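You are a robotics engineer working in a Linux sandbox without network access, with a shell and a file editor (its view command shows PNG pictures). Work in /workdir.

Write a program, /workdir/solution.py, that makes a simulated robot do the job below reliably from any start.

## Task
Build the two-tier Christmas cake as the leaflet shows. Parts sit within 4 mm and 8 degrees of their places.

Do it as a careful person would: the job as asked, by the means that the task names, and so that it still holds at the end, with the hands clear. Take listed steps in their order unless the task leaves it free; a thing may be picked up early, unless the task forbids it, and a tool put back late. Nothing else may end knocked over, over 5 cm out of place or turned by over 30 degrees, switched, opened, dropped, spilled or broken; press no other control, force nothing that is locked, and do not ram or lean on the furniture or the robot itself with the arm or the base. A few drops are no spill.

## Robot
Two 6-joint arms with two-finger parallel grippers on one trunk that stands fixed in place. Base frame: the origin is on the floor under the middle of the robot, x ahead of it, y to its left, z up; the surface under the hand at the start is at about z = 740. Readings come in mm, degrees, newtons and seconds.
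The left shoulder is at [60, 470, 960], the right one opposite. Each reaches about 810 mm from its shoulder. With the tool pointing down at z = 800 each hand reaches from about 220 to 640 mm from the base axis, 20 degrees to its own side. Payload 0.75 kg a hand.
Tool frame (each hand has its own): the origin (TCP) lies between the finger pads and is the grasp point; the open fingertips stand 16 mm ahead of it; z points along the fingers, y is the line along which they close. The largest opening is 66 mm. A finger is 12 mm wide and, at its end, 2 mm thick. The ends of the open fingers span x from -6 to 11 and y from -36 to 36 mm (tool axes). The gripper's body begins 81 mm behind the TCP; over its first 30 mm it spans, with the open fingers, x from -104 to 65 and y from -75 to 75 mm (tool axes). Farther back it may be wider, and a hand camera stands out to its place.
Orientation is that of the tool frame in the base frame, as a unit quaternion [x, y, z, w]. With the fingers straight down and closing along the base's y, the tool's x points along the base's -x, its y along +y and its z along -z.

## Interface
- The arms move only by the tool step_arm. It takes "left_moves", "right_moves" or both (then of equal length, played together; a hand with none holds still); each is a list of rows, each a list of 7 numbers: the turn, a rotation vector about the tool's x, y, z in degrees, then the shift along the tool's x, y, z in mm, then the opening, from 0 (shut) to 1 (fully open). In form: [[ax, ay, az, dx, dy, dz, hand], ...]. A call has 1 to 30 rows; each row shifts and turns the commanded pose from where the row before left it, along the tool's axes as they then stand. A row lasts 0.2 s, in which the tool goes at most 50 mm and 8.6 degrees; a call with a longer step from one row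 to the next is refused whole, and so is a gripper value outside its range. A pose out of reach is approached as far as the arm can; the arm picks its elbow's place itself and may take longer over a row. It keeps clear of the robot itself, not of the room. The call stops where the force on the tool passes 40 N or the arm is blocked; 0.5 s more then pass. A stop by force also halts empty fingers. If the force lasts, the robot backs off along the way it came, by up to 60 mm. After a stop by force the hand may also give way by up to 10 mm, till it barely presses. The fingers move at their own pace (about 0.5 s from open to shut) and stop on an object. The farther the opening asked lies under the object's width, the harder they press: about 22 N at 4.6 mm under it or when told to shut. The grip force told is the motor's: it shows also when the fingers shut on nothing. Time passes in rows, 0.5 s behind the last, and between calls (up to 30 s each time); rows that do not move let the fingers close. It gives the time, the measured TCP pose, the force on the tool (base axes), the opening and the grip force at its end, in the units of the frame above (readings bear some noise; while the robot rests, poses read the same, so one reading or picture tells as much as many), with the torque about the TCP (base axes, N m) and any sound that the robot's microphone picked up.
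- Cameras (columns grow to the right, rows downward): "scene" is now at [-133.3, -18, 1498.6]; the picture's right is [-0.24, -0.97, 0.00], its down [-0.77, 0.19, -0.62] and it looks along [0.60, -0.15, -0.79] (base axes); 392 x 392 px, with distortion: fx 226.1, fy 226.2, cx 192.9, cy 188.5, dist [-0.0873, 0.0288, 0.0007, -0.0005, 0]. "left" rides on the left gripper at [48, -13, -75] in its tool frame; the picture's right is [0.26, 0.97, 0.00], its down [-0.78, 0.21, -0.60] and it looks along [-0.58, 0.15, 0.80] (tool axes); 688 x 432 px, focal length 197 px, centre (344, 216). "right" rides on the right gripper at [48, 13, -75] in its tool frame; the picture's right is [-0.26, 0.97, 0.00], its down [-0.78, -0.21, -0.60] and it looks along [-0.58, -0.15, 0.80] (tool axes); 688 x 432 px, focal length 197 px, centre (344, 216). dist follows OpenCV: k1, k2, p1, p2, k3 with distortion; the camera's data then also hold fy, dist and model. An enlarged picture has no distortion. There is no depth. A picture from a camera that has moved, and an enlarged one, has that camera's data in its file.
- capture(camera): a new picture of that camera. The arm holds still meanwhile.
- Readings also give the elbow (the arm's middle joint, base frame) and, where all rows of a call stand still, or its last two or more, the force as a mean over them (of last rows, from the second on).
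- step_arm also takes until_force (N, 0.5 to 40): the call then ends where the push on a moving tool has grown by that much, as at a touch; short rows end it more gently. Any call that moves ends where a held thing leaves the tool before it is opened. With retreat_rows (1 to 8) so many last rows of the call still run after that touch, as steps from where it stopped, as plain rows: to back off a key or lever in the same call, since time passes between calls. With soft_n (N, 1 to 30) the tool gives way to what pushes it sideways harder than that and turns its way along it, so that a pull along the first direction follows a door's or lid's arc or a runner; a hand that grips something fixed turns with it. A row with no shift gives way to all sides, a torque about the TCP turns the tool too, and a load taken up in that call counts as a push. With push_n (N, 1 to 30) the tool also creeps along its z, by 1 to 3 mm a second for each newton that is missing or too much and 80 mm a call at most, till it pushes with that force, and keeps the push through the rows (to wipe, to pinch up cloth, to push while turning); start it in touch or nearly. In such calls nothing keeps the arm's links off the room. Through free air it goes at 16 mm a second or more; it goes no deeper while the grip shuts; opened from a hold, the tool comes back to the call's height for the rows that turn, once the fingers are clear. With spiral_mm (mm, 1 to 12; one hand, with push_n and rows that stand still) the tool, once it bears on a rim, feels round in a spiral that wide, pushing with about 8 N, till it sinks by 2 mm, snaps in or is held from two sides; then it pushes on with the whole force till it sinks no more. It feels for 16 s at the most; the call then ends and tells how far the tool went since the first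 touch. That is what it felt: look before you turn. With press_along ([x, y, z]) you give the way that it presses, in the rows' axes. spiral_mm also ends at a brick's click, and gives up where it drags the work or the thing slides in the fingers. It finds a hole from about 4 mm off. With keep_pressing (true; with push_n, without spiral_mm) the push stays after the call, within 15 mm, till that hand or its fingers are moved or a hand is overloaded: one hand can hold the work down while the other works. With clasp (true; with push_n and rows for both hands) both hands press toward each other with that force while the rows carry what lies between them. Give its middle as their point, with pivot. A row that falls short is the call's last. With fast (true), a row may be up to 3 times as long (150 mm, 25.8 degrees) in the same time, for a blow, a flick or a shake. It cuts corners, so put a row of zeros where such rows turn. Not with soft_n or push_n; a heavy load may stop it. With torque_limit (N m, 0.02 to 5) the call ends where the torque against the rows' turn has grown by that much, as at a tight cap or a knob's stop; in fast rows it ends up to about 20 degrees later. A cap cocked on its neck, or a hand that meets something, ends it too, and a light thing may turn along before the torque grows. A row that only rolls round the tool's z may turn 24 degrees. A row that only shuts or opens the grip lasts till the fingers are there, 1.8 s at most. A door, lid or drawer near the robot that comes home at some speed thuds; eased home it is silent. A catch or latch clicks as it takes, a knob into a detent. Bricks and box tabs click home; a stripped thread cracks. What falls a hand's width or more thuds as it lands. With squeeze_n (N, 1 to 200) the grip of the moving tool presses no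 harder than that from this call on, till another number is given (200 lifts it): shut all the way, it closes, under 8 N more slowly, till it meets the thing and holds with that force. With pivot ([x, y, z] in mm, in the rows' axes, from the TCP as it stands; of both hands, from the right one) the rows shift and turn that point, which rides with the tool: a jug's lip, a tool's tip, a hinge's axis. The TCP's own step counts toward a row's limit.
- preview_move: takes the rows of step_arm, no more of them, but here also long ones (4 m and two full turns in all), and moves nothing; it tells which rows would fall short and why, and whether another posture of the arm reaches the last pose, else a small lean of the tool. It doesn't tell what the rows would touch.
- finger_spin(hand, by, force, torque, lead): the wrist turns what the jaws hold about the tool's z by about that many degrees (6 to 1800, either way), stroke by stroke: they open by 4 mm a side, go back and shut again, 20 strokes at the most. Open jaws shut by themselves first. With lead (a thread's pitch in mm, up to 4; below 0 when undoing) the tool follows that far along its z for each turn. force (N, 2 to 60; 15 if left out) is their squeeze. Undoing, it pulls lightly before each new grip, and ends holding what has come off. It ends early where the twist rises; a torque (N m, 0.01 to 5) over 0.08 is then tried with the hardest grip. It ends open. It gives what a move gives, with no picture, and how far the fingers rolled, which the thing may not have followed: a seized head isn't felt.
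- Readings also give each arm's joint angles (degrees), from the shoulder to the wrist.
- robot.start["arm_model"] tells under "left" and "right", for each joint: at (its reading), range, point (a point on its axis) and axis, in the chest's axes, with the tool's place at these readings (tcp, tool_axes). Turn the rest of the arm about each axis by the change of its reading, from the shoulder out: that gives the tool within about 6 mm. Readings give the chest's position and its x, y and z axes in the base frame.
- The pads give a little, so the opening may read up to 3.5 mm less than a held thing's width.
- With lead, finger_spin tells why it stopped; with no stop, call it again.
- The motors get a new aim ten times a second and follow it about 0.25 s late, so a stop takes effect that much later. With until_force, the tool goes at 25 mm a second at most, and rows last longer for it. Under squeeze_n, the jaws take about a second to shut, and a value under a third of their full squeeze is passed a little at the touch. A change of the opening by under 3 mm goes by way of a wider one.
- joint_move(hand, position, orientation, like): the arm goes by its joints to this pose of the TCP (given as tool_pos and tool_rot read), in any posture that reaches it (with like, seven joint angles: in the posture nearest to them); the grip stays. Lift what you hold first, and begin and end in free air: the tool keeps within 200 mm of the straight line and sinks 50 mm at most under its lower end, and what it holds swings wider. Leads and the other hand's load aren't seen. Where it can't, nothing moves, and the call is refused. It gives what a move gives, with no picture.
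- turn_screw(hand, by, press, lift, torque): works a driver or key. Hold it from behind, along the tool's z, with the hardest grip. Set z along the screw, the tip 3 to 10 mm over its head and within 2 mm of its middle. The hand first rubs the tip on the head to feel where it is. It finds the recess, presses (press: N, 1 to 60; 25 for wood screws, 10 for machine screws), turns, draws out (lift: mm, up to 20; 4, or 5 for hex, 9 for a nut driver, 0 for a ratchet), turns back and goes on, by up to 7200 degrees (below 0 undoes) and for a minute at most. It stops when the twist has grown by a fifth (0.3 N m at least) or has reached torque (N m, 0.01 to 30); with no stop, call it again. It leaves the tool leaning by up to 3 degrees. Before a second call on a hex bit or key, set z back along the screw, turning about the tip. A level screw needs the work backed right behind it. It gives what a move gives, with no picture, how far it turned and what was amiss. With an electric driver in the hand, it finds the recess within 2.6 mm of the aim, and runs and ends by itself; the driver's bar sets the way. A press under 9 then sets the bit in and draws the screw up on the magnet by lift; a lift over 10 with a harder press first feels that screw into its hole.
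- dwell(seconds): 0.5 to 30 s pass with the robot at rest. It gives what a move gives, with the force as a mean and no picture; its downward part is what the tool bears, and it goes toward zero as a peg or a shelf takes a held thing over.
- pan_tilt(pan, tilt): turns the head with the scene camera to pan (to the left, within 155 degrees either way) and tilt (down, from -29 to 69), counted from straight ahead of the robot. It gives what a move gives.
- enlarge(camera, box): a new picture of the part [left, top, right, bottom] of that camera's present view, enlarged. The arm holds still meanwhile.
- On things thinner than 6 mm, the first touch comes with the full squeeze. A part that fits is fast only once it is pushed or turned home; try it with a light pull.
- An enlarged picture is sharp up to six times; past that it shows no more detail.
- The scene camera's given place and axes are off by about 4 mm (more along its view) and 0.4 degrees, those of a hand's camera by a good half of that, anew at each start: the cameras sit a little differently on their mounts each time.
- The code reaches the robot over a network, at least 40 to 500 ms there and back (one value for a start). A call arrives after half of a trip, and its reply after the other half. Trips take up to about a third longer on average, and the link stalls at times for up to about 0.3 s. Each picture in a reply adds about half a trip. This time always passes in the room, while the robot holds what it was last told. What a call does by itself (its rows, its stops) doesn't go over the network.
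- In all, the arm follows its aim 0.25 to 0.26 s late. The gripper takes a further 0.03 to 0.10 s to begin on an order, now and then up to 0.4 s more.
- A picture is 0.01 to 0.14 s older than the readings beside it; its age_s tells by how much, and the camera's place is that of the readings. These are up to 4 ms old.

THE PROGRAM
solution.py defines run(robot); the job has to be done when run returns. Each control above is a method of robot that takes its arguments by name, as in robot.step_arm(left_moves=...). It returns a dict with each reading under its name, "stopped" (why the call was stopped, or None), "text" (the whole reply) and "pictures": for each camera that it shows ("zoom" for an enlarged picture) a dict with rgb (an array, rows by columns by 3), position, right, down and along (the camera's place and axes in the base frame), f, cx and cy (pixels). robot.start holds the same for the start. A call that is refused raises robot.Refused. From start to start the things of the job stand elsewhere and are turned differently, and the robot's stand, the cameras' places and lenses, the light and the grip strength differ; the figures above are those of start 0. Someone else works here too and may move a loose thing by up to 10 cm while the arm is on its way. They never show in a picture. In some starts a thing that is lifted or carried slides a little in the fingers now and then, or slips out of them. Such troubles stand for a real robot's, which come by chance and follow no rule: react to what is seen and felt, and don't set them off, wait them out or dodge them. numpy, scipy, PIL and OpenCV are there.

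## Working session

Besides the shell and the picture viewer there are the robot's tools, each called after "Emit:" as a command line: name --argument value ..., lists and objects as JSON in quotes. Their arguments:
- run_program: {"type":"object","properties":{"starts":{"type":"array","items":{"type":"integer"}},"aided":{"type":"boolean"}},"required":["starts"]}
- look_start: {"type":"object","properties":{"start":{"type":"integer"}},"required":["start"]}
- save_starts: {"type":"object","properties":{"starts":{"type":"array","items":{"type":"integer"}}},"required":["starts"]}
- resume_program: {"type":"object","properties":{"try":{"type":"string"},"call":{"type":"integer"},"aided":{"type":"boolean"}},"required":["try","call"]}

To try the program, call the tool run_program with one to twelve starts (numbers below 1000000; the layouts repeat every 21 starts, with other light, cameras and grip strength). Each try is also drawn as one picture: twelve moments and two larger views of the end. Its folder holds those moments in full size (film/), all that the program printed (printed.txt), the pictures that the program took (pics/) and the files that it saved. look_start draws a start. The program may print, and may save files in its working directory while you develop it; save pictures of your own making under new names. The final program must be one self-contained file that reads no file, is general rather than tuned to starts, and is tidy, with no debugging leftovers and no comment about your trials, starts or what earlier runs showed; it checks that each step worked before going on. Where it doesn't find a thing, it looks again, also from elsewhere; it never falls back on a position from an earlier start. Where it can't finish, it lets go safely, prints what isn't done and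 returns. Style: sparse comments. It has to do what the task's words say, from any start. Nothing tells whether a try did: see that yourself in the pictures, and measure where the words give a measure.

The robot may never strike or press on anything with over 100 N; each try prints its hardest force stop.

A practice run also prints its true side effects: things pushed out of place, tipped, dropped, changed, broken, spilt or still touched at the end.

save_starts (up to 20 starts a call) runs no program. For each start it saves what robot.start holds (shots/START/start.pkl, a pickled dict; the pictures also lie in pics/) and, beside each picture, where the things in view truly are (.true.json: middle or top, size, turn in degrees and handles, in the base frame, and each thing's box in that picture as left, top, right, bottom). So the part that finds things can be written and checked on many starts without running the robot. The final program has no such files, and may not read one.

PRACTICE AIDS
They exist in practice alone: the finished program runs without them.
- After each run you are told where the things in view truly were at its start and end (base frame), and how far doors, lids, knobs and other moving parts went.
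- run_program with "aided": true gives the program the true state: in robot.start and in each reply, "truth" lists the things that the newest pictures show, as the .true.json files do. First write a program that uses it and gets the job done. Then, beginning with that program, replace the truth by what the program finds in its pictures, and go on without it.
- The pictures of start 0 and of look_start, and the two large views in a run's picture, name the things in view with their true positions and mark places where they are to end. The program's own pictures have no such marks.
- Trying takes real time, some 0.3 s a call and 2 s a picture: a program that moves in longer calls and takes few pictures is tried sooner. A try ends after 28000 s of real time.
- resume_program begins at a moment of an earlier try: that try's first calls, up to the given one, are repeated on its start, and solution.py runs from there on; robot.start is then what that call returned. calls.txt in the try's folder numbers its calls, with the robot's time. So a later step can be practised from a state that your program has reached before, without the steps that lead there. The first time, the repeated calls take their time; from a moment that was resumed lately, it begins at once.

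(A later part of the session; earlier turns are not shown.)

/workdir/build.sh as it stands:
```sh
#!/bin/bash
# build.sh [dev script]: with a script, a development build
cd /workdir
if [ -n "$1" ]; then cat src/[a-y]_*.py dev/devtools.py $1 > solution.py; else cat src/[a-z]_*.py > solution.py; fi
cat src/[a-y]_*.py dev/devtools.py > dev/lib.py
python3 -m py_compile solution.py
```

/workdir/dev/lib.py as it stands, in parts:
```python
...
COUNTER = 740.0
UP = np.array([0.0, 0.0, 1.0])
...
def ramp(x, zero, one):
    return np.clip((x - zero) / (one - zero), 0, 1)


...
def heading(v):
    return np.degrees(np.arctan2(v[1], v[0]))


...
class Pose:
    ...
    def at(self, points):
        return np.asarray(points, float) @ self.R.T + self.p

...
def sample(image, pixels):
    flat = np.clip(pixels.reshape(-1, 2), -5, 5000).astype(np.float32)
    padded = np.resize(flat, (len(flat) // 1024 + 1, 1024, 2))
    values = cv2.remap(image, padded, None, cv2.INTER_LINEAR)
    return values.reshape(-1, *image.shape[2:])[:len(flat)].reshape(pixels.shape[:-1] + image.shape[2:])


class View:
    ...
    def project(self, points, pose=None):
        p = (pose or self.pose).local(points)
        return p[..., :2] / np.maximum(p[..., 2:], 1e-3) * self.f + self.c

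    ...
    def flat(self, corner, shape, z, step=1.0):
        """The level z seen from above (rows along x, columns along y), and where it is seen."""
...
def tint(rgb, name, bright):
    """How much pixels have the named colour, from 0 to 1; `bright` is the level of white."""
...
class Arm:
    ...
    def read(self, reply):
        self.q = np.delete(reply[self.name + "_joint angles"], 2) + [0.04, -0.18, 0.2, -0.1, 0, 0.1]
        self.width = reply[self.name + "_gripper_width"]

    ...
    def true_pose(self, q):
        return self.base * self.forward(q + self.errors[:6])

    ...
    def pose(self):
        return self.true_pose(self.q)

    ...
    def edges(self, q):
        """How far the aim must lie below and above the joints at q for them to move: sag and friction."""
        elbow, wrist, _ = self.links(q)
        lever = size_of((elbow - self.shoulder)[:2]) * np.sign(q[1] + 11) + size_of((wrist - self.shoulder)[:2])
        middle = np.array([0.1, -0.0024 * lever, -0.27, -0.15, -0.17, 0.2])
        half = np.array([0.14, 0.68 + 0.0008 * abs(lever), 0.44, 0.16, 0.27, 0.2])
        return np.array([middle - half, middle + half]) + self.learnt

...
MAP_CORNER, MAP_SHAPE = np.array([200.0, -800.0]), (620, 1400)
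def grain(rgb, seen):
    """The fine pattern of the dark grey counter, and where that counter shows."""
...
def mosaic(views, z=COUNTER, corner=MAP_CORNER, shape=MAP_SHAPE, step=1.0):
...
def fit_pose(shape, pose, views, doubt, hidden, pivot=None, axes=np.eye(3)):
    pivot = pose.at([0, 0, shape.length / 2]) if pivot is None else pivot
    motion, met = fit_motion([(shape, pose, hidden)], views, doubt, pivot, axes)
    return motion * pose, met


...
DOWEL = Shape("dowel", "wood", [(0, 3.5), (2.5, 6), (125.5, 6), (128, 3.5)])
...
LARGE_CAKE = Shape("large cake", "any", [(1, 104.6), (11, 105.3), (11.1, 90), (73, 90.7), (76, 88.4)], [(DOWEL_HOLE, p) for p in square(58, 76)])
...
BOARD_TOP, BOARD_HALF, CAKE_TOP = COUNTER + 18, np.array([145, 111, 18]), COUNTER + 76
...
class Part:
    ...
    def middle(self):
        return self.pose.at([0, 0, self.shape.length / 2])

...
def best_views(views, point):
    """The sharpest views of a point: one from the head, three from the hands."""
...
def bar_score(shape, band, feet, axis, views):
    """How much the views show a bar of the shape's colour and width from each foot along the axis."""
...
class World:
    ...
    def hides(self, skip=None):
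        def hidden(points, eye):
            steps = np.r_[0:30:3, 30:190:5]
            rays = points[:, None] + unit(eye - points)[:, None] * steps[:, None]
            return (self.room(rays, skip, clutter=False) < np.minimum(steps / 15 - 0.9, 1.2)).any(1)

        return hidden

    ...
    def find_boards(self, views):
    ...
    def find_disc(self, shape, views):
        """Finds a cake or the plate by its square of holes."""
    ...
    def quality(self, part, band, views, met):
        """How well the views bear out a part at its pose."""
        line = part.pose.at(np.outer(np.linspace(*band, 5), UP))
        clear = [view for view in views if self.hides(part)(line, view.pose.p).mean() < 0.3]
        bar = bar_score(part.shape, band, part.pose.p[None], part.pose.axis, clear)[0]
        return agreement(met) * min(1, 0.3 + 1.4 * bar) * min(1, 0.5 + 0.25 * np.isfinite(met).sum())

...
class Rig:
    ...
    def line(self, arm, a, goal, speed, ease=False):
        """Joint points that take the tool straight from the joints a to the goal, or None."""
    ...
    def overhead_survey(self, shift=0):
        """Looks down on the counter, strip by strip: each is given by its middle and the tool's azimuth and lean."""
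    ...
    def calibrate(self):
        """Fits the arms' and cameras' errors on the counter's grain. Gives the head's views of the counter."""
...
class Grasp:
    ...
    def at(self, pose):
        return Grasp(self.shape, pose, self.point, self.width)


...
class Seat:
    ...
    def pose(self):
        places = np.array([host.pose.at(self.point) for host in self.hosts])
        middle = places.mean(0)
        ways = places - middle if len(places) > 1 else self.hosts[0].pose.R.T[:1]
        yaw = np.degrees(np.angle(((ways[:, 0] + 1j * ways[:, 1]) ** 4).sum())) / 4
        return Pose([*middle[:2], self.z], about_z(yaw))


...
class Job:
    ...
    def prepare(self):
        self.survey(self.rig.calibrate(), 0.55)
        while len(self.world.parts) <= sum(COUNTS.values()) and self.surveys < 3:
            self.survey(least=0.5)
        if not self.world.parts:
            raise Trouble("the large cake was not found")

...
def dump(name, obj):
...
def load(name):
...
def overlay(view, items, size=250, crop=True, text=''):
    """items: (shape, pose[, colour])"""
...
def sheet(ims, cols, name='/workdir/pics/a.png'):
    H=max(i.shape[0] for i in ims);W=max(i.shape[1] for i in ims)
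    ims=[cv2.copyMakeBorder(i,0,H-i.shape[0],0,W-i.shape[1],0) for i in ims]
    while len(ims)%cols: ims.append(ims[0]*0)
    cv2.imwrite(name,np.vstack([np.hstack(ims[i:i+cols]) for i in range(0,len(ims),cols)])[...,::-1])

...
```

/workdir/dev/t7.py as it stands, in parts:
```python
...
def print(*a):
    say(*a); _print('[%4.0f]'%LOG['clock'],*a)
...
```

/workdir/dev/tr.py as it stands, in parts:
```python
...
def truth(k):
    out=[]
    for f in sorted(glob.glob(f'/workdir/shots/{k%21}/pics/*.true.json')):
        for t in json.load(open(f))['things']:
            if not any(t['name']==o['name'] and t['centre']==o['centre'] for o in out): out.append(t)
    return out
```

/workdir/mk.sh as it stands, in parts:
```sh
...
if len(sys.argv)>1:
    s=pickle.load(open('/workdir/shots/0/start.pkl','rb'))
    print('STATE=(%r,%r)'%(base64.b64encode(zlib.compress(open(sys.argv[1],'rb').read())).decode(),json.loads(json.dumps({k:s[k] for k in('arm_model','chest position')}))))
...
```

```bash
cd /workdir && sed -n 290,312p src/f_rig.py; sed -n 1,20p src/g_plan.py; cat runs/028_start106/pics/016_left.json; cat dev/fs.py; sed -n 50,80p runs/028_start106/calls.txt | tr '\n' ';'; ls runs/028_start106/pics/*.png | sed -n 28,70p | xargs -n1 basename | tr '\n' ' '; wc -l runs/028_start104/calls.txt; ls runs/028_start104/pics/*.png | wc -l
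```

```text
        for rise in (0, 25):
            for x, y, z, azimuth, lean, roll in stations:
                paths = {}
                for arm in self.arms:
                    R = tool_axes(azimuth * arm.side, lean) @ about_z(roll * arm.side)
                    q = arm.inverse(np.array([x, -y * arm.side, z + rise]), R)
                    paths[arm] = self.spaced(arm, arm.aim, q, 40) + [q]
                self.play(paths)
                for arm in self.arms:
                    view = self.hand_view(arm)
                    pairs = locate(chart, view)
                    if pairs is not None:
                        sightings.append((arm, view, *pairs))
            self.play({arm: self.spaced(arm, arm.aim, self.parked(arm), 40) for arm in self.arms})
            if all(sum(seen[0] is arm for seen in sightings) >= 3 for arm in self.arms):
                self.head_fix, misfit = fit_errors(self.arms, self.head.told.p, sightings)
                if misfit < 1.5:
                    break
        else:
            raise Trouble("the cameras could not be matched on the counter")
        for view in views + [self.head]:
            view.pose = self.head_fix * view.told
        return views


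# ---------------------------------------------------------------- choosing grasps and ways

PAD, TIP, *CORNERS = np.array([[3.5, 0, 7], [4, 0, 11], [7, 0, 12], [1, 0, 12]])
SPINS, QUARTERS = np.arange(0, 360, 10), np.arange(0, 360, 90)
MEETING = Pose([370, 0, 910])
HOVER = 9.0
# The point of the fingers, its height on the part, the part's width there, the leans from its axis, a cost.
PINCHES = {
    DOWEL: [(point, h, 12, leans, cost + (h < 70)) for h in (45, 60, 75, 90, 105, 117)
            for point, leans, cost in ((PAD, (30, 45, 60), 0), (PAD, (15, 75, 90), 0.7), (TIP, (50, 75, 90), 2))],
    PILLAR: [(PAD, 17, 21.5, (30, 38), 0.5), (PAD, 20, 21.5, (45, 52), 0), (PAD, 25, 21.5, (60, 75, 90), 0),
             (PAD, 32, 21.5, (60, 75, 90), 0.5), (TIP, 22, 21.5, (45, 52, 60, 75, 90), 1.5), (TIP, 47, 27, (0, 15, 30, 45), 3),
             (TIP, 36, 21.5, (52, 58), 3), (TIP, 47, 27, (52, 58, 63), 5)],
    FIR: [(TIP, 10, 23, (0, 10, 20), 0), (TIP, 11.5, 23, (30, 40, 50, 60, 70, 80, 90), 0), (TIP, 6, 23, (100, 115, 130, 145), 1),
          *((corner, 10.5, 23, (10, 15, 20), 2) for corner in CORNERS), (TIP, 16, 22, (45, 51, 57), 8),
          (TIP, 22, 19, (0, 15, 30, 45, 48, 51, 57), 12), (TIP, 26, 17, (45, 48, 51), 14), (TIP, 30, 15, (45, 47, 49, 51, 57), 16)],
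    CANDLE: [(point, h, 11, leans, cost) for h in (28, 38, 48, 54)
             for point, leans, cost in ((PAD, (15, 30, 45, 60), 0), (PAD, (0, 75, 90), 0.7), (TIP, (75, 90, 110, 130), 2))],
{"position": [302.6, 417.9, 1025.5], "right": [-0.2544, 0.9671, 0.0043], "down": [0.7784, 0.2021, 0.5943], "along": [0.5739, 0.1545, -0.8042], "f": 197.4, "cx": 344.0, "cy": 216.0, "age_s": 0.035}from sim import *
import lib
def stack(k):
    w=world_of(k); rig=Rig(types.SimpleNamespace(start=st),w); cake=w.of(LARGE_CAKE)[0]
    def fill(seats):
        for seat in seats:
            loose=[p for p in w.of(seat.shape) if p.seat is None]
            part=loose[0] if loose else Part(seat.shape,seat.pose); part.pose=seat.pose; part.seat=seat; seat.part=part
            if not loose: w.parts.append(part)
        return [s.part for s in seats]
    dowels=fill([Seat(DOWEL,[cake],m.p,816-DEPTH,DEPTH) for _,m in LARGE_CAKE.marks])
    fill([Seat(PILLAR,[d],UP*128,816,128-DEPTH) for d in dowels])
    plate,=fill([Seat(PLATE,dowels,UP*128,866,15)])
    small,=fill([Seat(SMALL_CAKE,[plate],UP*24,870,20)])
    return w,rig,sorted([Seat(FIR,[d],UP*128,870,14) for d in dowels],key=lambda s:-size_of(s.pose.p-rig.right.shoulder)),fill
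if __name__=='__main__':
  lib.PINCHES[FIR]=[(TIP,12,23,range(0,100,5),0)]
  gs=grasps_of(FIR)
  for k in map(int,sys.argv[1].split(',')):
    w,rig,seats,fill=stack(k); print(k,w.stack[0].pose.p.round())
    for seat in seats:
        line=''
        for H in (12,16,20,23,28,33):
            hs=[cheapest(holds(w,arm,Part(FIR,MEETING),seat.pose.shifted(UP*(H-12)),gs,28-(H-12)),None) for arm in rig.arms]
            line+=' |%d '%H+' '.join('%s%.0f:%.1f'%(h.arm.name[0].upper(),angle_between(-h.grasp.pose.axis,UP),h.cost) for h in hs if np.isfinite(h.cost))
        print('  ',(seat.pose.p-w.stack[0].pose.p)[:2].round(),line); fill([seat])
50 79.2 s enlarge;51 81.7 s step_arm;52 81.9 s enlarge;53 82.2 s enlarge;54 84.8 s step_arm;55 85.0 s enlarge;56 85.2 s enlarge;57 89.7 s step_arm;58 89.8 s enlarge;59 90.1 s enlarge;60 94.9 s step_arm;61 105.6 s enlarge;62 105.8 s enlarge;63 106.1 s enlarge;64 106.4 s enlarge;65 106.6 s enlarge;66 106.9 s enlarge;67 107.2 s enlarge;68 107.5 s enlarge;69 112.6 s step_arm;70 112.8 s enlarge;71 113.1 s enlarge;72 117.8 s step_arm;73 118.0 s enlarge;74 118.3 s enlarge;75 120.9 s step_arm;76 121.1 s enlarge;77 121.3 s enlarge;78 123.9 s step_arm;79 124.1 s enlarge;80 124.3 s enlarge;046_right.png 050_zoom.png 051_zoom.png 054_zoom.png 055_zoom.png 057_zoom.png 058_zoom.png 061_zoom.png 062_zoom.png 064_zoom.png 065_zoom.png 068_zoom.png 069_zoom.png 071_zoom.png 073_zoom.png 076_zoom.png 078_zoom.png 079_zoom.png 080_zoom.png 081_zoom.png 082_zoom.png 083_zoom.png 084_zoom.png 087_zoom.png 088_zoom.png 090_zoom.png 091_zoom.png 094_zoom.png 095_zoom.png 097_zoom.png 098_zoom.png 1000_zoom.png 1001_zoom.png 1003_left.png 1004_zoom.png 1005_zoom.png 1007_left.png 1008_zoom.png 1009_zoom.png 100_zoom.png 1012_zoom.png 1013_zoom.png 1015_left.png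 643 runs/028_start104/calls.txt
430
```

Emit:
save_starts --starts '[104,106,102,109]'

```text
shots/104: start.pkl, pics/000_scene.true.json, pics/000_right.true.json, pics/000_left.true.json
shots/106: start.pkl, pics/000_scene.true.json, pics/000_right.true.json, pics/000_left.true.json
shots/102: start.pkl, pics/000_scene.true.json, pics/000_right.true.json, pics/000_left.true.json
shots/109: start.pkl, pics/000_scene.true.json, pics/000_right.true.json, pics/000_left.true.json
```

```bash
cd /workdir && cat > dev/replay.py <<'E'
from lib import *
import lib, glob, json, os, sys
class Done(Exception): pass
class Replay:
    class Refused(Exception): pass
    def __init__(s, run, k):
        s.start=pickle.load(open(f'/workdir/shots/{k}/start.pkl','rb'))
        s.files=sorted(glob.glob(f'/workdir/runs/{run}_start{k}/pics/*.json'),key=lambda f:int(os.path.basename(f).split('_')[0]))
        s.files=[f for f in s.files if not os.path.basename(f).startswith('000')]; s.rig=None; s.i=0; s.goal={}
    def reply(s):
        r={'stopped':None}
        for a in s.rig.arms:
            q=s.goal.pop(a.name,None)
            q=a.aim-a.edges(a.aim).mean(0) if q is None else q
            r[a.name+'_joint angles']=np.insert(q-[0.04,-0.18,0.2,-0.1,0,0.1],2,0); r[a.name+'_gripper_width']=66.; r[a.name+'_force']=[0,0,0]
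        return r
    def step_arm(s,**k): return s.reply()
    def pan_tilt(s,**k): return s.reply()
    def joint_move(s,hand,like,**k): s.goal[hand]=np.delete(like,2); return s.reply()
    def pic(s,key):
        f=s.files[s.i]; s.i+=1; d=json.load(open(f)); d['rgb']=cv2.imread(f[:-4]+'png')[...,::-1].copy()
        assert f.endswith(key+'.json'),(f,key)
        return {'pictures':{key:d}}
    def capture(s,camera): return s.pic(camera)
    def enlarge(s,camera,box): return s.pic('zoom')
def job_of(run,k):
    r=Replay(run,k); job=Job(r); r.rig=job.rig; return r,job
def show(w): return [(p.shape.name[:5],*p.middle.round().astype(int).tolist(),round(p.tilt)) for p in w.parts]
if __name__=='__main__':
    run,k=sys.argv[1],int(sys.argv[2]); r,job=job_of(run,k)
    _fc=World.find_clutter
    def fc(s,views):
        _fc(s,views); print('survey',job.surveys,len(s.parts),show(s)); dump(f'/workdir/dev/rp_{k}_{job.surveys}.pkl',dict(views=views,world=s,arms=job.rig.arms))
    World.find_clutter=fc
    job.prepare(); print([(b.p.round(),heading(b.R[:,0]).round()) for b in job.world.boards], r.files[r.i])
E
./build.sh; cd dev; ls ../shots | tr '\n' ' '
```

```text
0 1 10 102 104 106 109 11 12 13 14 15 16 17 18 19 2 20 3 34 4 5 55 6 7 8 9 
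```

```bash
cd /workdir/dev; (time python replay.py 028 104) 2>&1 | tail -12 & (time python replay.py 028 106) 2>&1 | tail -12; wait
```

```text
survey 1 18 [('large', 545, -108, 778, 0), ('small', 366, -116, 765, 0), ('dowel', 600, 49, 807, 0), ('dowel', 600, 101, 807, 0), ('dowel', 601, 153, 807, 0), ('dowel', 601, 205, 807, 0), ('candl', 388, 155, 776, 3), ('candl', 389, 207, 777, 3), ('candl', 390, 104, 776, 3), ('candl', 388, 49, 776, 3), ('fir', 518, 297, 762, 0), ('fir', 663, 238, 762, 0), ('fir', 320, 135, 762, 0), ('fir', 319, 222, 762, 0), ('pilla', 486, 209, 783, 0), ('pilla', 380, 301, 765, 0), ('pilla', 551, 92, 783, 0), ('pilla', 333, 60, 765, 0)]
survey 2 18 [('large', 546, -108, 778, 0), ('small', 366, -116, 765, 0), ('dowel', 600, 49, 807, 0), ('dowel', 600, 101, 807, 0), ('dowel', 600, 153, 807, 0), ('dowel', 601, 205, 807, 0), ('candl', 389, 155, 777, 3), ('candl', 389, 207, 777, 3), ('candl', 390, 104, 777, 3), ('candl', 388, 49, 776, 3), ('fir', 518, 297, 762, 0), ('fir', 662, 238, 762, 0), ('fir', 320, 135, 762, 0), ('fir', 320, 222, 762, 0), ('pilla', 486, 209, 783, 0), ('pilla', 380, 301, 765, 0), ('pilla', 550, 92, 783, 0), ('pilla', 334, 60, 765, 0)]
survey 3 18 [('large', 546, -108, 778, 0), ('small', 366, -115, 765, 0), ('dowel', 600, 49, 807, 0), ('dowel', 600, 101, 807, 0), ('dowel', 601, 153, 807, 0), ('dowel', 601, 205, 807, 0), ('candl', 388, 155, 777, 3), ('candl', 389, 206, 777, 3), ('candl', 390, 104, 777, 3), ('candl', 388, 49, 777, 3), ('fir', 518, 297, 762, 0), ('fir', 663, 238, 762, 0), ('fir', 320, 135, 762, 0), ('fir', 319, 221, 762, 0), ('pilla', 486, 209, 783, 0), ('pilla', 380, 300, 765, 0), ('pilla', 550, 92, 783, 0), ('pilla', 333, 60, 765, 0)]
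[(array([494., 128., 740.]), np.float64(0.0))] /workdir/runs/028_start106/pics/149_zoom.json

real	0m46.482s
user	0m44.349s
sys	0m1.563s
survey 1 16 [('large', 515, -155, 778, 0), ('tier ', 510, -442, 770, 0), ('small', 295, -193, 765, 0), ('dowel', 547, 160, 807, 0), ('candl', 336, 108, 777, 3), ('candl', 338, 58, 776, 3), ('candl', 336, 3, 776, 2), ('candl', 335, 160, 777, 2), ('fir', 403, 119, 780, 0), ('fir', 492, 43, 780, 0), ('fir', 432, 229, 762, 0), ('fir', 625, 207, 762, 0), ('pilla', 489, 169, 783, 0), ('pilla', 636, 120, 765, 0), ('pilla', 269, 41, 765, 0), ('pilla', 290, 210, 765, 0)]
survey 2 16 [('large', 514, -155, 778, 0), ('tier ', 510, -442, 770, 0), ('small', 295, -193, 765, 0), ('dowel', 548, 160, 807, 0), ('candl', 336, 108, 777, 3), ('candl', 338, 57, 777, 3), ('candl', 336, 3, 776, 2), ('candl', 336, 160, 777, 3), ('fir', 403, 119, 780, 0), ('fir', 492, 43, 780, 0), ('fir', 432, 229, 762, 0), ('fir', 625, 207, 762, 0), ('pilla', 488, 169, 783, 0), ('pilla', 636, 120, 765, 0), ('pilla', 270, 41, 765, 0), ('pilla', 290, 210, 765, 0)]
survey 3 17 [('large', 515, -155, 777, 0), ('tier ', 510, -443, 771, 0), ('small', 295, -193, 765, 0), ('dowel', 548, 160, 807, 0), ('candl', 336, 108, 777, 3), ('candl', 338, 57, 777, 3), ('candl', 336, 3, 776, 3), ('candl', 336, 160, 777, 3), ('fir', 403, 119, 780, 0), ('fir', 492, 43, 780, 0), ('fir', 432, 229, 762, 0), ('fir', 625, 208, 762, 0), ('pilla', 488, 169, 783, 0), ('pilla', 636, 120, 765, 0), ('pilla', 270, 41, 765, 0), ('pilla', 290, 210, 765, 0), ('dowel', 548, 4, 807, 0)]
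[(array([442.,  82., 740.]), np.float64(0.0)), (array([ 461., -442.,  740.]), np.float64(15.0))] /workdir/runs/028_start104/pics/148_zoom.json

real	2m41.762s
user	3m6.030s
sys	0m3.110s
```

```bash
cd /workdir/dev; cat > w1.py <<'E'
from lib import *
import sys
ims=[]
for k in sys.argv[1:]:
    d=load(f'rp_{k}_1.pkl'); views=d['views']
    votes, count = np.zeros((2, *MAP_SHAPE), np.float32)
    for group in [[v for v in views if v.camera == "scene"]] + [[v] for v in views if v.camera != "scene"]:
        rgb, seen = mosaic(group, BOARD_TOP)
        if group[0].camera=='scene': head=rgb.copy()
        rgb, bright = cv2.blur(rgb, (3, 3)) * group[0].gains, group[0].bright
        votes, count = votes + seen * tint(rgb, "wood", bright) * ramp(rgb[..., 0] / bright, 0.3, 0.5), count + seen
    wood=votes/np.maximum(count,1)
    hand=mosaic([v for v in views if v.camera!='scene'],BOARD_TOP)[0]
    print(k,{v.camera:(v.gains,v.bright) for v in views})
    ims+=[cv2.resize(x[::-1,::-1],None,fx=.45,fy=.45,interpolation=cv2.INTER_AREA) for x in (head,hand,np.repeat((wood*255).astype(np.uint8)[...,None],3,2))]
sheet([ims[i+3*j] for i in range(3) for j in range(len(ims)//3)],len(ims)//3)
E
python w1.py 106 104
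```

```text
106 {'scene': (array([0.95, 1.  , 0.99], dtype=float32), np.float64(242.0)), 'left': (array([0.93, 1.  , 1.  ], dtype=float32), np.float64(227.0)), 'right': (array([0.91, 1.  , 1.18], dtype=float32), np.float64(255.0))}
104 {'scene': (array([0.9 , 1.  , 1.08], dtype=float32), np.float64(255.0)), 'left': (array([0.91, 1.  , 1.06], dtype=float32), np.float64(210.0)), 'right': (array([0.92, 1.  , 1.05], dtype=float32), np.float64(249.0))}
```

View /workdir/pics/a.png

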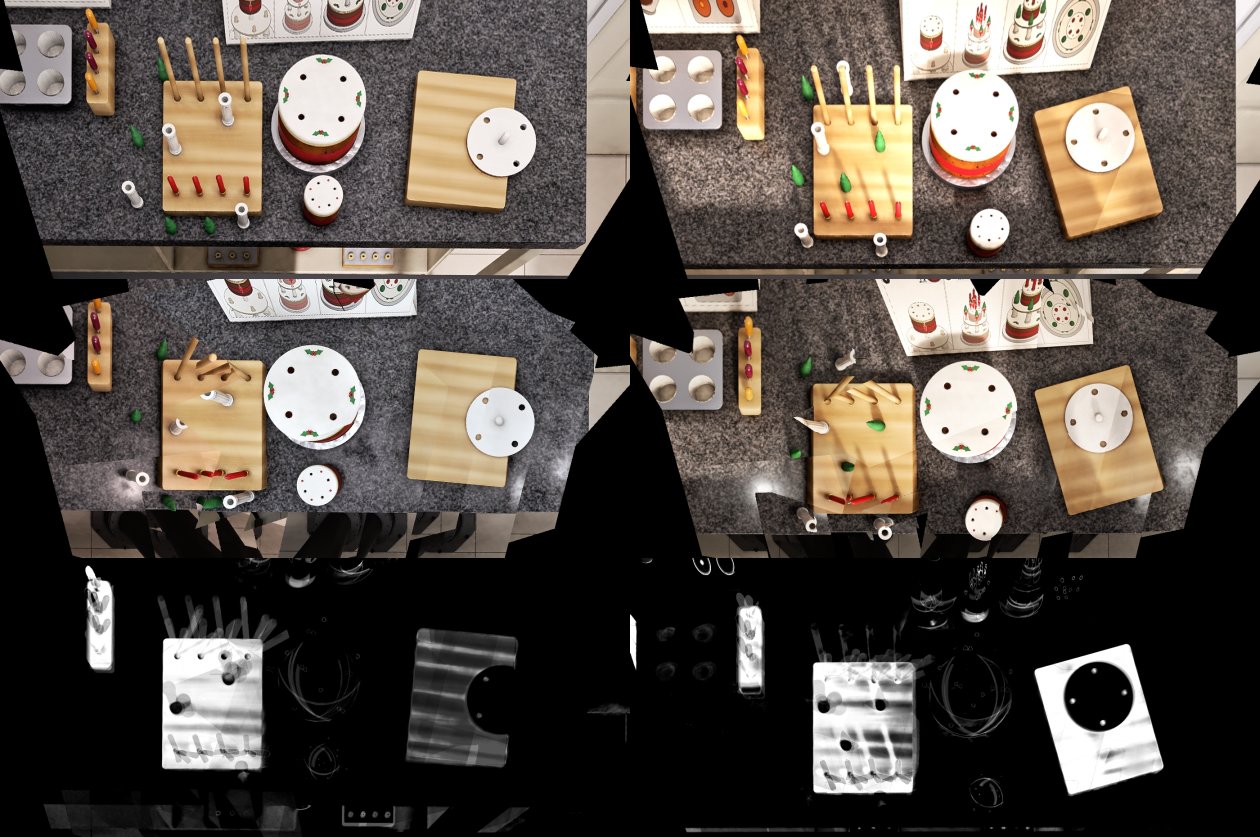

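```bash
cd /workdir/dev; cat tr.py; mkdir -p sv; cat > cache.py <<'E'
from replay import *
import replay
def packed(v):
    o=object.__new__(View); o.__dict__.update(v.__dict__); o.rgb=cv2.imencode('.png',v.rgb)[1]; o.open=cv2.imencode('.png',v.open)[1]; return o
_init=Replay.__init__
def init(s,run,k):
    s.start=pickle.load(open(f'/workdir/shots/0/start.pkl','rb'))
    s.files=sorted(glob.glob(f'/workdir/runs/{run}_start{k}/pics/*.json'),key=lambda f:int(os.path.basename(f).split('_')[0]))
    s.files=[f for f in s.files if not os.path.basename(f).startswith('000')]; s.rig=None; s.i=0; s.goal={}
Replay.__init__=init
for name in sys.argv[1:]:
    run,k=name.split('_start'); k=int(k)
    try:
        r,job=job_of(run,k); cal=[]
        _hv=job.rig.hand_view
        def hv(*a,**kw): v=_hv(*a,**kw); cal.append(v); return v
        job.rig.hand_view=hv
        views=job.rig.calibrate(); n=len(cal); views=views+job.rig.overhead_survey(0)
        for v in cal[:n]:
            arm=job.rig.left if v.camera=='left' else job.rig.right; v.pose=arm.true_pose(v.q)*arm.eye
        dump(f'sv/{k}.pkl',dict(views=[packed(v) for v in views],cal=[packed(v) for v in cal[:n]+[job.rig.head]],arms=job.rig.arms)); print(name,'ok',n,flush=True)
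    except Exception as e: print(name,'failed',repr(e)[:100],flush=True)
E
L=($(ls ../runs | grep -E '^02[678]_')); (python cache.py ${L[@]:0:18} > c1.txt &  python cache.py ${L[@]:18} > c2.txt; wait); cat c1.txt c2.txt | tr '\n' ';'; ls ../runs | cut -d_ -f1 | uniq -c | tr '\n' ' '
```

```text
import json,glob,numpy as np
def truth(k):
    out=[]
    for f in sorted(glob.glob(f'/workdir/shots/{k%21}/pics/*.true.json')):
        for t in json.load(open(f))['things']:
            if not any(t['name']==o['name'] and t['centre']==o['centre'] for o in out): out.append(t)
    return out
026_start23 ok 16;026_start27 ok 16;026_start29 ok 16;026_start30 ok 16;026_start32 ok 16;026_start42 ok 16;026_start43 ok 16;026_start46 ok 16;026_start47 ok 16;026_start52 ok 16;026_start54 ok 16;026_start97 ok 16;027_start36 ok 16;027_start39 ok 16;027_start45 ok 16;027_start48 ok 16;027_start49 ok 16;027_start56 ok 16;027_start58 ok 16;027_start59 ok 16;027_start61 ok 16;027_start62 ok 16;027_start68 ok 16;027_start69 ok 16;028_start100 ok 16;028_start101 ok 16;028_start102 ok 16;028_start103 ok 16;028_start104 ok 16;028_start105 ok 16;028_start106 ok 16;028_start107 ok 16;028_start108 ok 16;028_start109 ok 16;028_start110 ok 16;028_start111 ok 16;      1 002       1 004       1 005       1 006       3 007       1 008       1 009       1 010       1 011       1 012       6 014       6 015       2 016       4 017       6 018       1 019      12 020       2 021       2 022       2 023       2 024      12 025      12 026      12 027      12 028 
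```

```bash
cd /workdir/dev; L=($(ls ../runs | grep -E '^02[05]_')); echo ${L[@]}; (python cache.py ${L[@]:0:12} > c1.txt &  python cache.py ${L[@]:12} > c2.txt; wait); cat c1.txt c2.txt | tr '\n' ';' | cut -c1-1500; ls sv | wc -l; python -c "
from tr import truth
for t in truth(20): print(t)" | cut -c1-200; df -h /workdir | tail -1
```

```text
020_start11 020_start12 020_start15 020_start18 020_start2 020_start20 020_start21 020_start25 020_start3 020_start6 020_start8 020_start9 025_start22 025_start24 025_start26 025_start28 025_start31 025_start33 025_start35 025_start37 025_start38 025_start40 025_start41 025_start76
020_start11 failed AssertionError(('/workdir/runs/020_start11/pics/074_right.json', 'zoom'));020_start12 ok 16;020_start15 failed AssertionError(('/workdir/runs/020_start15/pics/075_left.json', 'zoom'));020_start18 failed AssertionError(('/workdir/runs/020_start18/pics/077_right.json', 'zoom'));020_start2 failed AssertionError(('/workdir/runs/020_start2/pics/077_right.json', 'zoom'));020_start20 failed AssertionError(('/workdir/runs/020_start20/pics/073_right.json', 'zoom'));020_start21 failed AssertionError(('/workdir/runs/020_start21/pics/072_right.json', 'zoom'));020_start25 failed AssertionError(('/workdir/runs/020_start25/pics/073_right.json', 'zoom'));020_start3 failed AssertionError(('/workdir/runs/020_start3/pics/076_right.json', 'zoom'));020_start6 ok 16;020_start8 failed AssertionError(('/workdir/runs/020_start8/pics/074_right.json', 'zoom'));020_start9 failed AssertionError(('/workdir/runs/020_start9/pics/076_right.json', 'zoom'));025_start22 ok 16;025_start24 ok 16;025_start26 ok 16;025_start28 ok 16;025_start31 ok 16;025_start33 ok 16;025_start35 ok 16;025_start37 ok 16;025_start38 ok 16;025_start40 ok 16;025_start41 ok 16;025_start76 ok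 16;
50
{'name': 'large iced cake', 'centre': [517.0, -157.0, 778.0], 'size': [210.0, 210.0, 76.0], 'yaw': -93.0, 'tilt': 0, 'foot_top_z': [740.0, 816.0]}
{'name': 'cake dowel', 'centre': [550.0, 158.0, 807.0], 'size': [12.0, 12.0, 128.0], 'yaw': -90.0, 'tilt': 0, 'foot_top_z': [743.0, 871.0]}
{'name': 'cake pillar', 'centre': [638.0, 118.0, 765.0], 'size': [27.0, 27.0, 50.0], 'yaw': -42.0, 'tilt': 0, 'foot_top_z': [740.0, 790.0]}
{'name': 'sugar fir', 'centre': [405.0, 117.0, 780.0], 'size': [23.0, 23.0, 44.0], 'yaw': -94.0, 'tilt': 0, 'foot_top_z': [758.0, 802.0]}
{'name': 'cake candle', 'centre': [338.0, 158.0, 776.0], 'size': [15.0, 15.0, 67.0], 'yaw': -90.0, 'tilt': 3, 'foot_top_z': [743.0, 810.0]}
{'name': 'cake dowel', 'centre': [550.0, 106.0, 807.0], 'size': [12.0, 12.0, 128.0], 'yaw': -90.0, 'tilt': 0, 'foot_top_z': [743.0, 871.0]}
{'name': 'cake pillar', 'centre': [491.0, 167.0, 783.0], 'size': [27.0, 27.0, 50.0], 'yaw': 92.0, 'tilt': 0, 'foot_top_z': [758.0, 808.0], 'box': [0, 118, 12, 134]}
{'name': 'sugar fir', 'centre': [435.0, 227.0, 762.0], 'size': [23.0, 23.0, 44.0], 'yaw': -79.0, 'tilt': 0, 'foot_top_z': [740.0, 784.0], 'box': [0, 90, 48, 107]}
{'name': 'cake candle', 'centre': [338.0, 106.0, 776.0], 'size': [15.0, 15.0, 67.0], 'yaw': -90.0, 'tilt': 3, 'foot_top_z': [743.0, 810.0]}
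{'name': 'cake dowel', 'centre': [550.0, 54.0, 807.0], 'size': [12.0, 12.0, 128.0], 'yaw': -90.0, 'tilt': 0, 'foot_top_z': [743.0, 871.0]}
{'name': 'cake pillar', 'centre': [272.0, 40.0, 765.0], 'size': [27.0, 27.0, 50.0], 'yaw': 58.0, 'tilt': 0, 'foot_top_z': [740.0, 790.0]}
{'name': 'sugar fir', 'centre': [627.0, 205.0, 762.0], 'size': [23.0, 23.0, 44.0], 'yaw': 142.0, 'tilt': 0, 'foot_top_z': [740.0, 784.0]}
{'name': 'cake candle', 'centre': [340.0, 56.0, 776.0], 'size': [15.0, 15.0, 67.0], 'yaw': -90.0, 'tilt': 3, 'foot_top_z': [743.0, 810.0]}
{'name': 'cake dowel', 'centre': [550.0, 2.0, 807.0], 'size': [12.0, 12.0, 128.0], 'yaw': -90.0, 'tilt': 0, 'foot_top_z': [743.0, 871.0]}
{'name': 'cake pillar', 'centre': [293.0, 208.0, 765.0], 'size': [27.0, 27.0, 50.0], 'yaw': 90.0, 'tilt': 0, 'foot_top_z': [740.0, 790.0]}
{'name': 'sugar fir', 'centre': [494.0, 41.0, 780.0], 'size': [23.0, 23.0, 44.0], 'yaw': 52.0, 'tilt': 0, 'foot_top_z': [758.0, 802.0]}
/dev/vda        252G   22G   60G  27% /
```

```bash
cd /workdir/dev; cat > sv.py <<'E'
from lib import *
import lib,sys,glob,os
from tr import truth
KS=sorted(int(os.path.basename(f)[:-4]) for f in glob.glob('/workdir/dev/sv/*.pkl'))
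def get(k):
    d=load(f'/workdir/dev/sv/{k}.pkl')
    for v in d['views']+d['cal']: v.rgb=cv2.imdecode(v.rgb,1); v.open=cv2.imdecode(v.open,0)
    return d
E
cat > w2.py <<'E'
from sv import *
for k in KS:
    d=get(k); line='%3d'%k
    for cam in ('scene','left','right'):
        V=[v for v in d['views'] if v.camera==cam]; G=[];W=[];B=[]
        for v in V:
            rgb,seen=v.flat(MAP_CORNER+100,(400,1200),COUNTER); st=grain(rgb,seen)[1]>0; G.append(rgb[st][::7])
            x=cv2.blur(rgb,(3,3)).astype(float)[seen]*v.gains; r,g,b=x.T
            m=(r-b>18)&(r>100)&(g>0.6*r)&(g<1.08*r); B.append(x[m][::5])
            W.append(x[(x.min(1)>0.8*v.bright)][::5])
        G=np.median(np.concatenate(G),0)+1; B=np.concatenate(B); W=np.median(np.concatenate(W),0); r,g,b=B.T
        sat=np.percentile((r-b)/(r+15),[15,50]); o=np.percentile((r-g)/(r+15),[15,50])
        line+=' | g %.2f %.2f all %.2f %.2f w %.2f %.2f s %.2f %.2f'%(*V[0].gains[[0,2]],*((G[1]/G)**.7)[[0,2]],*(W[[0,2]]/W[1]),*sat)
    print(line.replace('0.','.'),flush=True)
E
python w2.py
```

```text
  6 | g 1.00 .95 all 1.01 .96 w 1.00 .94 s .35 .41 | g 1.02 .93 all .98 .99 w 1.02 .94 s .08 .38 | g .92 1.11 all 1.00 .94 w .92 1.13 s .23 .28
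 12 | g 1.00 1.01 all 1.01 1.01 w .99 .99 s .33 .40 | g 1.02 1.01 all .99 1.02 w 1.04 .98 s .34 .42 | g .98 1.01 all 1.01 1.01 w .97 1.00 s .32 .37
 22 | g .92 1.02 all .93 1.00 w .97 .99 s .35 .42 | g .94 1.00 all .95 1.00 w .96 .98 s .35 .41 | g .95 .99 all .96 1.00 w .97 .99 s .35 .40
 23 | g 1.02 .93 all 1.02 .92 w 1.01 .97 s .34 .40 | g 1.01 .93 all 1.01 .94 w 1.02 .93 s .36 .42 | g 1.02 .95 all 1.01 .98 w 1.00 .97 s .34 .39
 24 | g .95 .99 all .96 .99 w .96 .99 s .31 .39 | g .93 1.00 all .93 1.01 w .97 1.01 s .35 .40 | g .91 1.02 all .92 1.03 w .98 .97 s .33 .41
 26 | g 1.01 .94 all 1.02 .94 w 1.00 .95 s .31 .39 | g 1.02 .93 all 1.01 .93 w 1.01 .97 s .33 .39 | g .90 1.12 all .89 1.18 w .88 1.15 s .14 .20
 27 | g .98 .97 all .98 .96 w .99 .98 s .32 .39 | g .97 .98 all .96 .99 w 1.01 .97 s .35 .41 | g .95 1.00 all .95 1.02 w 1.00 .97 s .33 .40
 28 | g 1.00 .94 all 1.00 .95 w .99 .96 s .37 .42 | g .99 .94 all .98 .95 w .98 .98 s .37 .42 | g .91 1.08 all .92 1.05 w .93 1.09 s .24 .31
 29 | g .93 1.07 all .95 1.08 w .98 .99 s .37 .44 | g .96 1.05 all .95 1.05 w .99 1.02 s .38 .44 | g .94 1.09 all .94 1.09 w .97 1.01 s .35 .41
 30 | g 1.00 .99 all 1.00 .98 w 1.00 .98 s .37 .42 | g 1.00 .97 all 1.00 .99 w 1.01 .96 s .38 .43 | g .98 1.00 all .98 1.00 w 1.01 .96 s .38 .43
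 31 | g 1.02 .93 all 1.02 .94 w 1.03 .95 s .32 .40 | g 1.01 .93 all 1.00 .95 w 1.04 .93 s .10 .41 | g 1.00 .92 all 1.00 .94 w 1.03 .94 s .09 .37
 32 | g .92 1.06 all .94 1.05 w .92 1.04 s .28 .38 | g .89 1.07 all .89 1.06 w .93 1.03 s .28 .36 | g .88 1.07 all .89 1.07 w .92 1.01 s .30 .37
 33 | g 1.01 .97 all 1.01 .96 w 1.00 .98 s .31 .38 | g .99 .96 all .99 .97 w 1.01 .97 s .33 .39 | g .99 .99 all .97 1.03 w 1.01 .98 s .31 .37
 35 | g 1.04 .96 all 1.04 .97 w 1.01 .96 s .33 .40 | g 1.05 .93 all 1.04 .94 w .99 1.00 s .34 .40 | g 1.01 1.03 all .91 1.24 w .98 1.04 s .25 .32
 36 | g .99 1.01 all 1.00 1.00 w .99 1.00 s .31 .39 | g 1.00 .99 all 1.00 1.00 w 1.00 .98 s .34 .39 | g .97 1.02 all .98 1.02 w 1.01 .98 s .33 .39
 37 | g .99 .93 all .98 .92 w 1.02 .94 s .37 .42 | g 1.00 .92 all 1.00 .93 w 1.02 .93 s .37 .42 | g 1.00 .93 all .98 1.01 w 1.02 .95 s .37 .41
 38 | g .99 1.00 all .99 .99 w 1.01 .99 s .38 .43 | g 1.00 .99 all 1.01 .99 w .99 .98 s .35 .41 | g .95 1.04 all .95 1.03 w 1.02 .97 s .38 .43
 39 | g .96 .99 all .97 .98 w .95 1.01 s .25 .33 | g .92 1.03 all .92 1.03 w .99 .99 s .26 .34 | g .95 1.02 all .95 1.02 w .97 .99 s .27 .37
 40 | g .92 1.03 all .93 1.04 w .97 .99 s .29 .38 | g .96 1.01 all .96 1.01 w .98 1.00 s .28 .35 | g .94 1.02 all .93 1.03 w .97 .98 s .29 .36
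 41 | g .94 1.00 all .94 .99 w 1.01 .96 s .36 .42 | g 1.01 .93 all 1.00 .95 w 1.03 .94 s .34 .41 | g .92 1.01 all .93 1.01 w .99 .96 s .34 .40
 42 | g 1.00 1.01 all 1.00 1.00 w 1.00 .99 s .33 .40 | g 1.00 1.00 all .98 1.00 w 1.03 .97 s .35 .41 | g .99 1.01 all 1.00 1.01 w 1.00 .99 s .33 .39
 43 | g .95 1.05 all .94 1.04 w .97 1.01 s .34 .41 | g .92 1.05 all .92 1.05 w .97 1.00 s .36 .41 | g .93 1.04 all .92 1.04 w .99 .98 s .37 .42
 45 | g .99 1.00 all 1.00 .99 w .99 .99 s .29 .38 | g .98 1.02 all .98 1.02 w 1.00 1.00 s .33 .39 | g .98 1.01 all .98 1.01 w 1.01 .99 s .31 .38
 46 | g .97 1.00 all .98 1.00 w .99 .98 s .35 .42 | g .94 1.00 all .93 1.00 w 1.00 .99 s .37 .43 | g .98 .99 all .98 .99 w .98 .99 s .35 .41
 47 | g .91 1.04 all .93 1.03 w .96 .99 s .31 .39 | g .93 1.01 all .94 1.02 w .96 1.03 s .32 .38 | g .94 1.02 all .94 1.02 w .97 .99 s .32 .39
 48 | g 1.01 .97 all 1.01 .97 w 1.01 .96 s .34 .39 | g 1.00 .96 all .99 .98 w 1.02 .96 s .36 .42 | g .95 1.03 all .96 1.05 w .99 .99 s .32 .38
 49 | g .99 1.00 all .98 .99 w 1.00 .97 s .33 .40 | g .98 .98 all .97 .98 w 1.00 1.00 s .32 .38 | g .93 1.23 all .92 1.23 w .94 1.21 s .14 .22
 52 | g .92 1.02 all .93 1.02 w .96 1.00 s .29 .38 | g .93 1.00 all .94 1.02 w .94 1.00 s .25 .33 | g .94 1.01 all .94 1.01 w .96 1.00 s .24 .30
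 54 | g .90 1.09 all .91 1.08 w .97 1.01 s .37 .44 | g .93 1.05 all .92 1.05 w .98 1.01 s .36 .42 | g .94 1.05 all .94 1.06 w .97 .99 s .38 .44
 56 | g 1.00 .97 all 1.01 .97 w 1.00 .97 s .34 .41 | g 1.00 .97 all 1.00 .97 w 1.01 1.00 s .35 .40 | g .95 1.00 all .93 1.04 w 1.02 .96 s .33 .41
 58 | g .99 .95 all 1.00 .96 w .99 .96 s .32 .38 | g .99 .94 all .99 .96 w .99 .97 s .33 .38 | g .98 .97 all .96 1.01 w 1.01 .96 s .32 .38
 59 | g .98 .98 all .99 .97 w .98 .98 s .34 .41 | g .97 .96 all .97 .96 w 1.00 .96 s .34 .40 | g .97 .96 all .98 .97 w .99 .97 s .34 .40
 61 | g 1.01 .97 all 1.01 .97 w 1.01 .97 s .38 .43 | g 1.00 .96 all 1.01 .98 w 1.00 .96 s .39 .43 | g .99 .97 all .99 .97 w 1.01 .96 s .39 .43
 62 | g .99 .97 all .99 .97 w 1.00 .98 s .29 .36 | g 1.02 .95 all 1.01 .96 w 1.02 .97 s .31 .37 | g .99 .99 all .96 1.11 w 1.00 1.00 s .27 .33
 68 | g .93 1.06 all .94 1.04 w .96 1.04 s .29 .39 | g .97 1.04 all .95 1.03 w .97 1.04 s .35 .41 | g .92 1.06 all .92 1.05 w .98 1.00 s .32 .41
 69 | g .96 1.00 all .97 .99 w 1.00 .97 s .35 .41 | g .99 1.01 all .97 1.03 w 1.00 .99 s .39 .44 | g 1.00 1.02 all .96 1.12 w .98 1.00 s .33 .39
 76 | g .93 1.06 all .94 1.05 w .98 1.00 s .32 .40 | g .97 1.02 all .97 1.03 w .98 1.01 s .33 .40 | g .99 1.01 all .97 1.14 w .97 1.00 s .30 .37
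 97 | g 1.00 .97 all 1.01 .96 w .99 .98 s .31 .39 | g .96 .96 all .97 .97 w 1.00 .97 s .35 .40 | g .98 .95 all .89 1.18 w 1.00 .97 s .32 .38
100 | g 1.00 .97 all 1.00 .96 w 1.01 .96 s .33 .40 | g 1.00 .94 all .99 .95 w 1.01 .95 s .35 .41 | g .99 .96 all .96 1.06 w 1.02 .97 s .33 .38
101 | g .97 1.00 all .98 1.00 w .99 .97 s .37 .43 | g 1.00 .99 all 1.00 1.00 w 1.01 .98 s .36 .41 | g .98 1.01 all .98 1.01 w 1.00 .98 s .37 .42
102 | g 1.00 .98 all .99 .97 w 1.02 .97 s .34 .40 | g 1.02 .94 all 1.02 .95 w 1.00 1.00 s .33 .39 | g .99 .96 all .98 .98 w 1.01 .96 s .32 .39
103 | g .93 1.04 all .94 1.04 w .95 1.01 s .32 .40 | g .94 1.02 all .96 1.02 w .95 .99 s .34 .40 | g .93 1.04 all .94 1.04 w .96 1.01 s .32 .38
104 | g .90 1.08 all .91 1.06 w .90 1.08 s .23 .37 | g .91 1.06 all .91 1.06 w .95 1.02 s .23 .32 | g .92 1.05 all .91 1.06 w .95 1.01 s .29 .37
105 | g .94 1.02 all .95 1.02 w .98 1.00 s .31 .40 | g .97 1.01 all .96 1.02 w .99 1.01 s .35 .41 | g .95 1.06 all .95 1.06 w .98 .99 s .33 .39
106 | g .95 .99 all .96 .99 w .97 .98 s .28 .36 | g .93 1.00 all .93 1.00 w .99 .98 s .29 .36 | g .91 1.18 all .98 1.02 w .90 1.19 s .11 .16
107 | g .99 .97 all .99 .97 w .99 .99 s .29 .37 | g .99 .99 all .98 1.00 w 1.02 .98 s .32 .38 | g .99 1.01 all .96 1.13 w .99 1.01 s .29 .35
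108 | g .98 1.00 all .97 .99 w 1.01 .97 s .36 .44 | g .97 .95 all .96 .96 w .99 1.00 s .40 .45 | g .93 1.00 all .95 1.00 w .98 .98 s .34 .41
109 | g 1.00 1.00 all 1.00 .99 w 1.00 .99 s .36 .43 | g 1.01 .97 all 1.01 .99 w .99 1.00 s .36 .42 | g .94 1.03 all .94 1.02 w 1.01 .98 s .38 .44
110 | g .99 .96 all .99 .96 w .99 .98 s .31 .38 | g .97 .97 all .97 .98 w 1.00 1.00 s .32 .38 | g .97 1.01 all .94 1.09 w 1.00 1.00 s .30 .36
111 | g 1.00 .96 all 1.01 .96 w 1.01 .95 s .35 .41 | g 1.03 .95 all 1.03 .96 w 1.04 .94 s .37 .43 | g .91 1.16 all .89 1.22 w .90 1.17 s .14 .21
```

```bash
cd /workdir/dev; cat > w3.py <<'E'
from sv import *
k=int(sys.argv[1]); d=get(k); views=d['views']; w=World(); w.find_boards(views); w.find_disc(LARGE_CAKE,views)
T=truth(k); off=w.parts[0].middle-T[0]['centre']; ims=[]
D=[Part(DOWEL,Pose(np.array(t['centre'])+off*[1,1,0]-[0,0,64])) for t in T if 'dowel' in t['name']]
for p in D:
    near=best_views(views,p.middle); pose,met=fit_pose(DOWEL,p.pose,near,[3,3,.5,.5,.5,.1],w.hides()); part=Part(DOWEL,pose)
    print(p.middle.round(),(pose.p-p.pose.p).round(1),'met',met,'bar all',bar_score(DOWEL,(60,122),pose.p[None],UP,views),'each',[round(float(bar_score(DOWEL,(60,122),pose.p[None],UP,[v])[0]*1.4),2) for v in near],'q %.2f'%w.quality(part,(60,122),near,met))
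    for v in near:
        c=sample(v.soft,v.project(pose.at([0,0,90])[None]))[0]/v.gains; print('    ',v.camera,c.round(),end='')
        ims.append(overlay(v,[(DOWEL,pose)],size=200,text=v.camera))
    print()
sheet(ims,8)
E
python w3.py 104
```

```text
[548. 160. 807.] [-0.1  0.1  0.1] met [0.79 0.79 0.58 0.73] bar all [0.56] each [0.65, 0.7, 0.34, 0.72] q 0.73
     scene [255. 217. 131.]     left [213. 165.  89.]     left [155. 101.  54.]     left [220. 172.  93.]
[548. 108. 807.] [-0.2  0.3  0.1] met [0.59 0.61 0.6  0.67] bar all [0.31] each [0.26, 0.27, 0.54, 0.35] q 0.46
     scene [255. 224. 132.]     left [226. 186. 115.]     left [151.  99.  51.]     left [234. 192. 117.]
[548.  56. 807.] [-0.1  0.1  0. ] met [0.63 0.67 0.66 0.63] bar all [0.23] each [0.0, 0.17, 0.22, 0.6] q 0.41
     scene [255. 255. 217.]     left [226. 185. 116.]     left [246. 214. 150.]     left [154. 102.  52.]
[548.   4. 807.] [ 0.4 -0.2  0. ] met [0.63 0.66 0.56 0.57] bar all [0.19] each [0.0, 0.6, 0.18, 0.07] q 0.35
     scene [255. 255. 221.]     left [213. 166.  98.]     right [247. 219. 164.]     left [237. 198. 129.]
```

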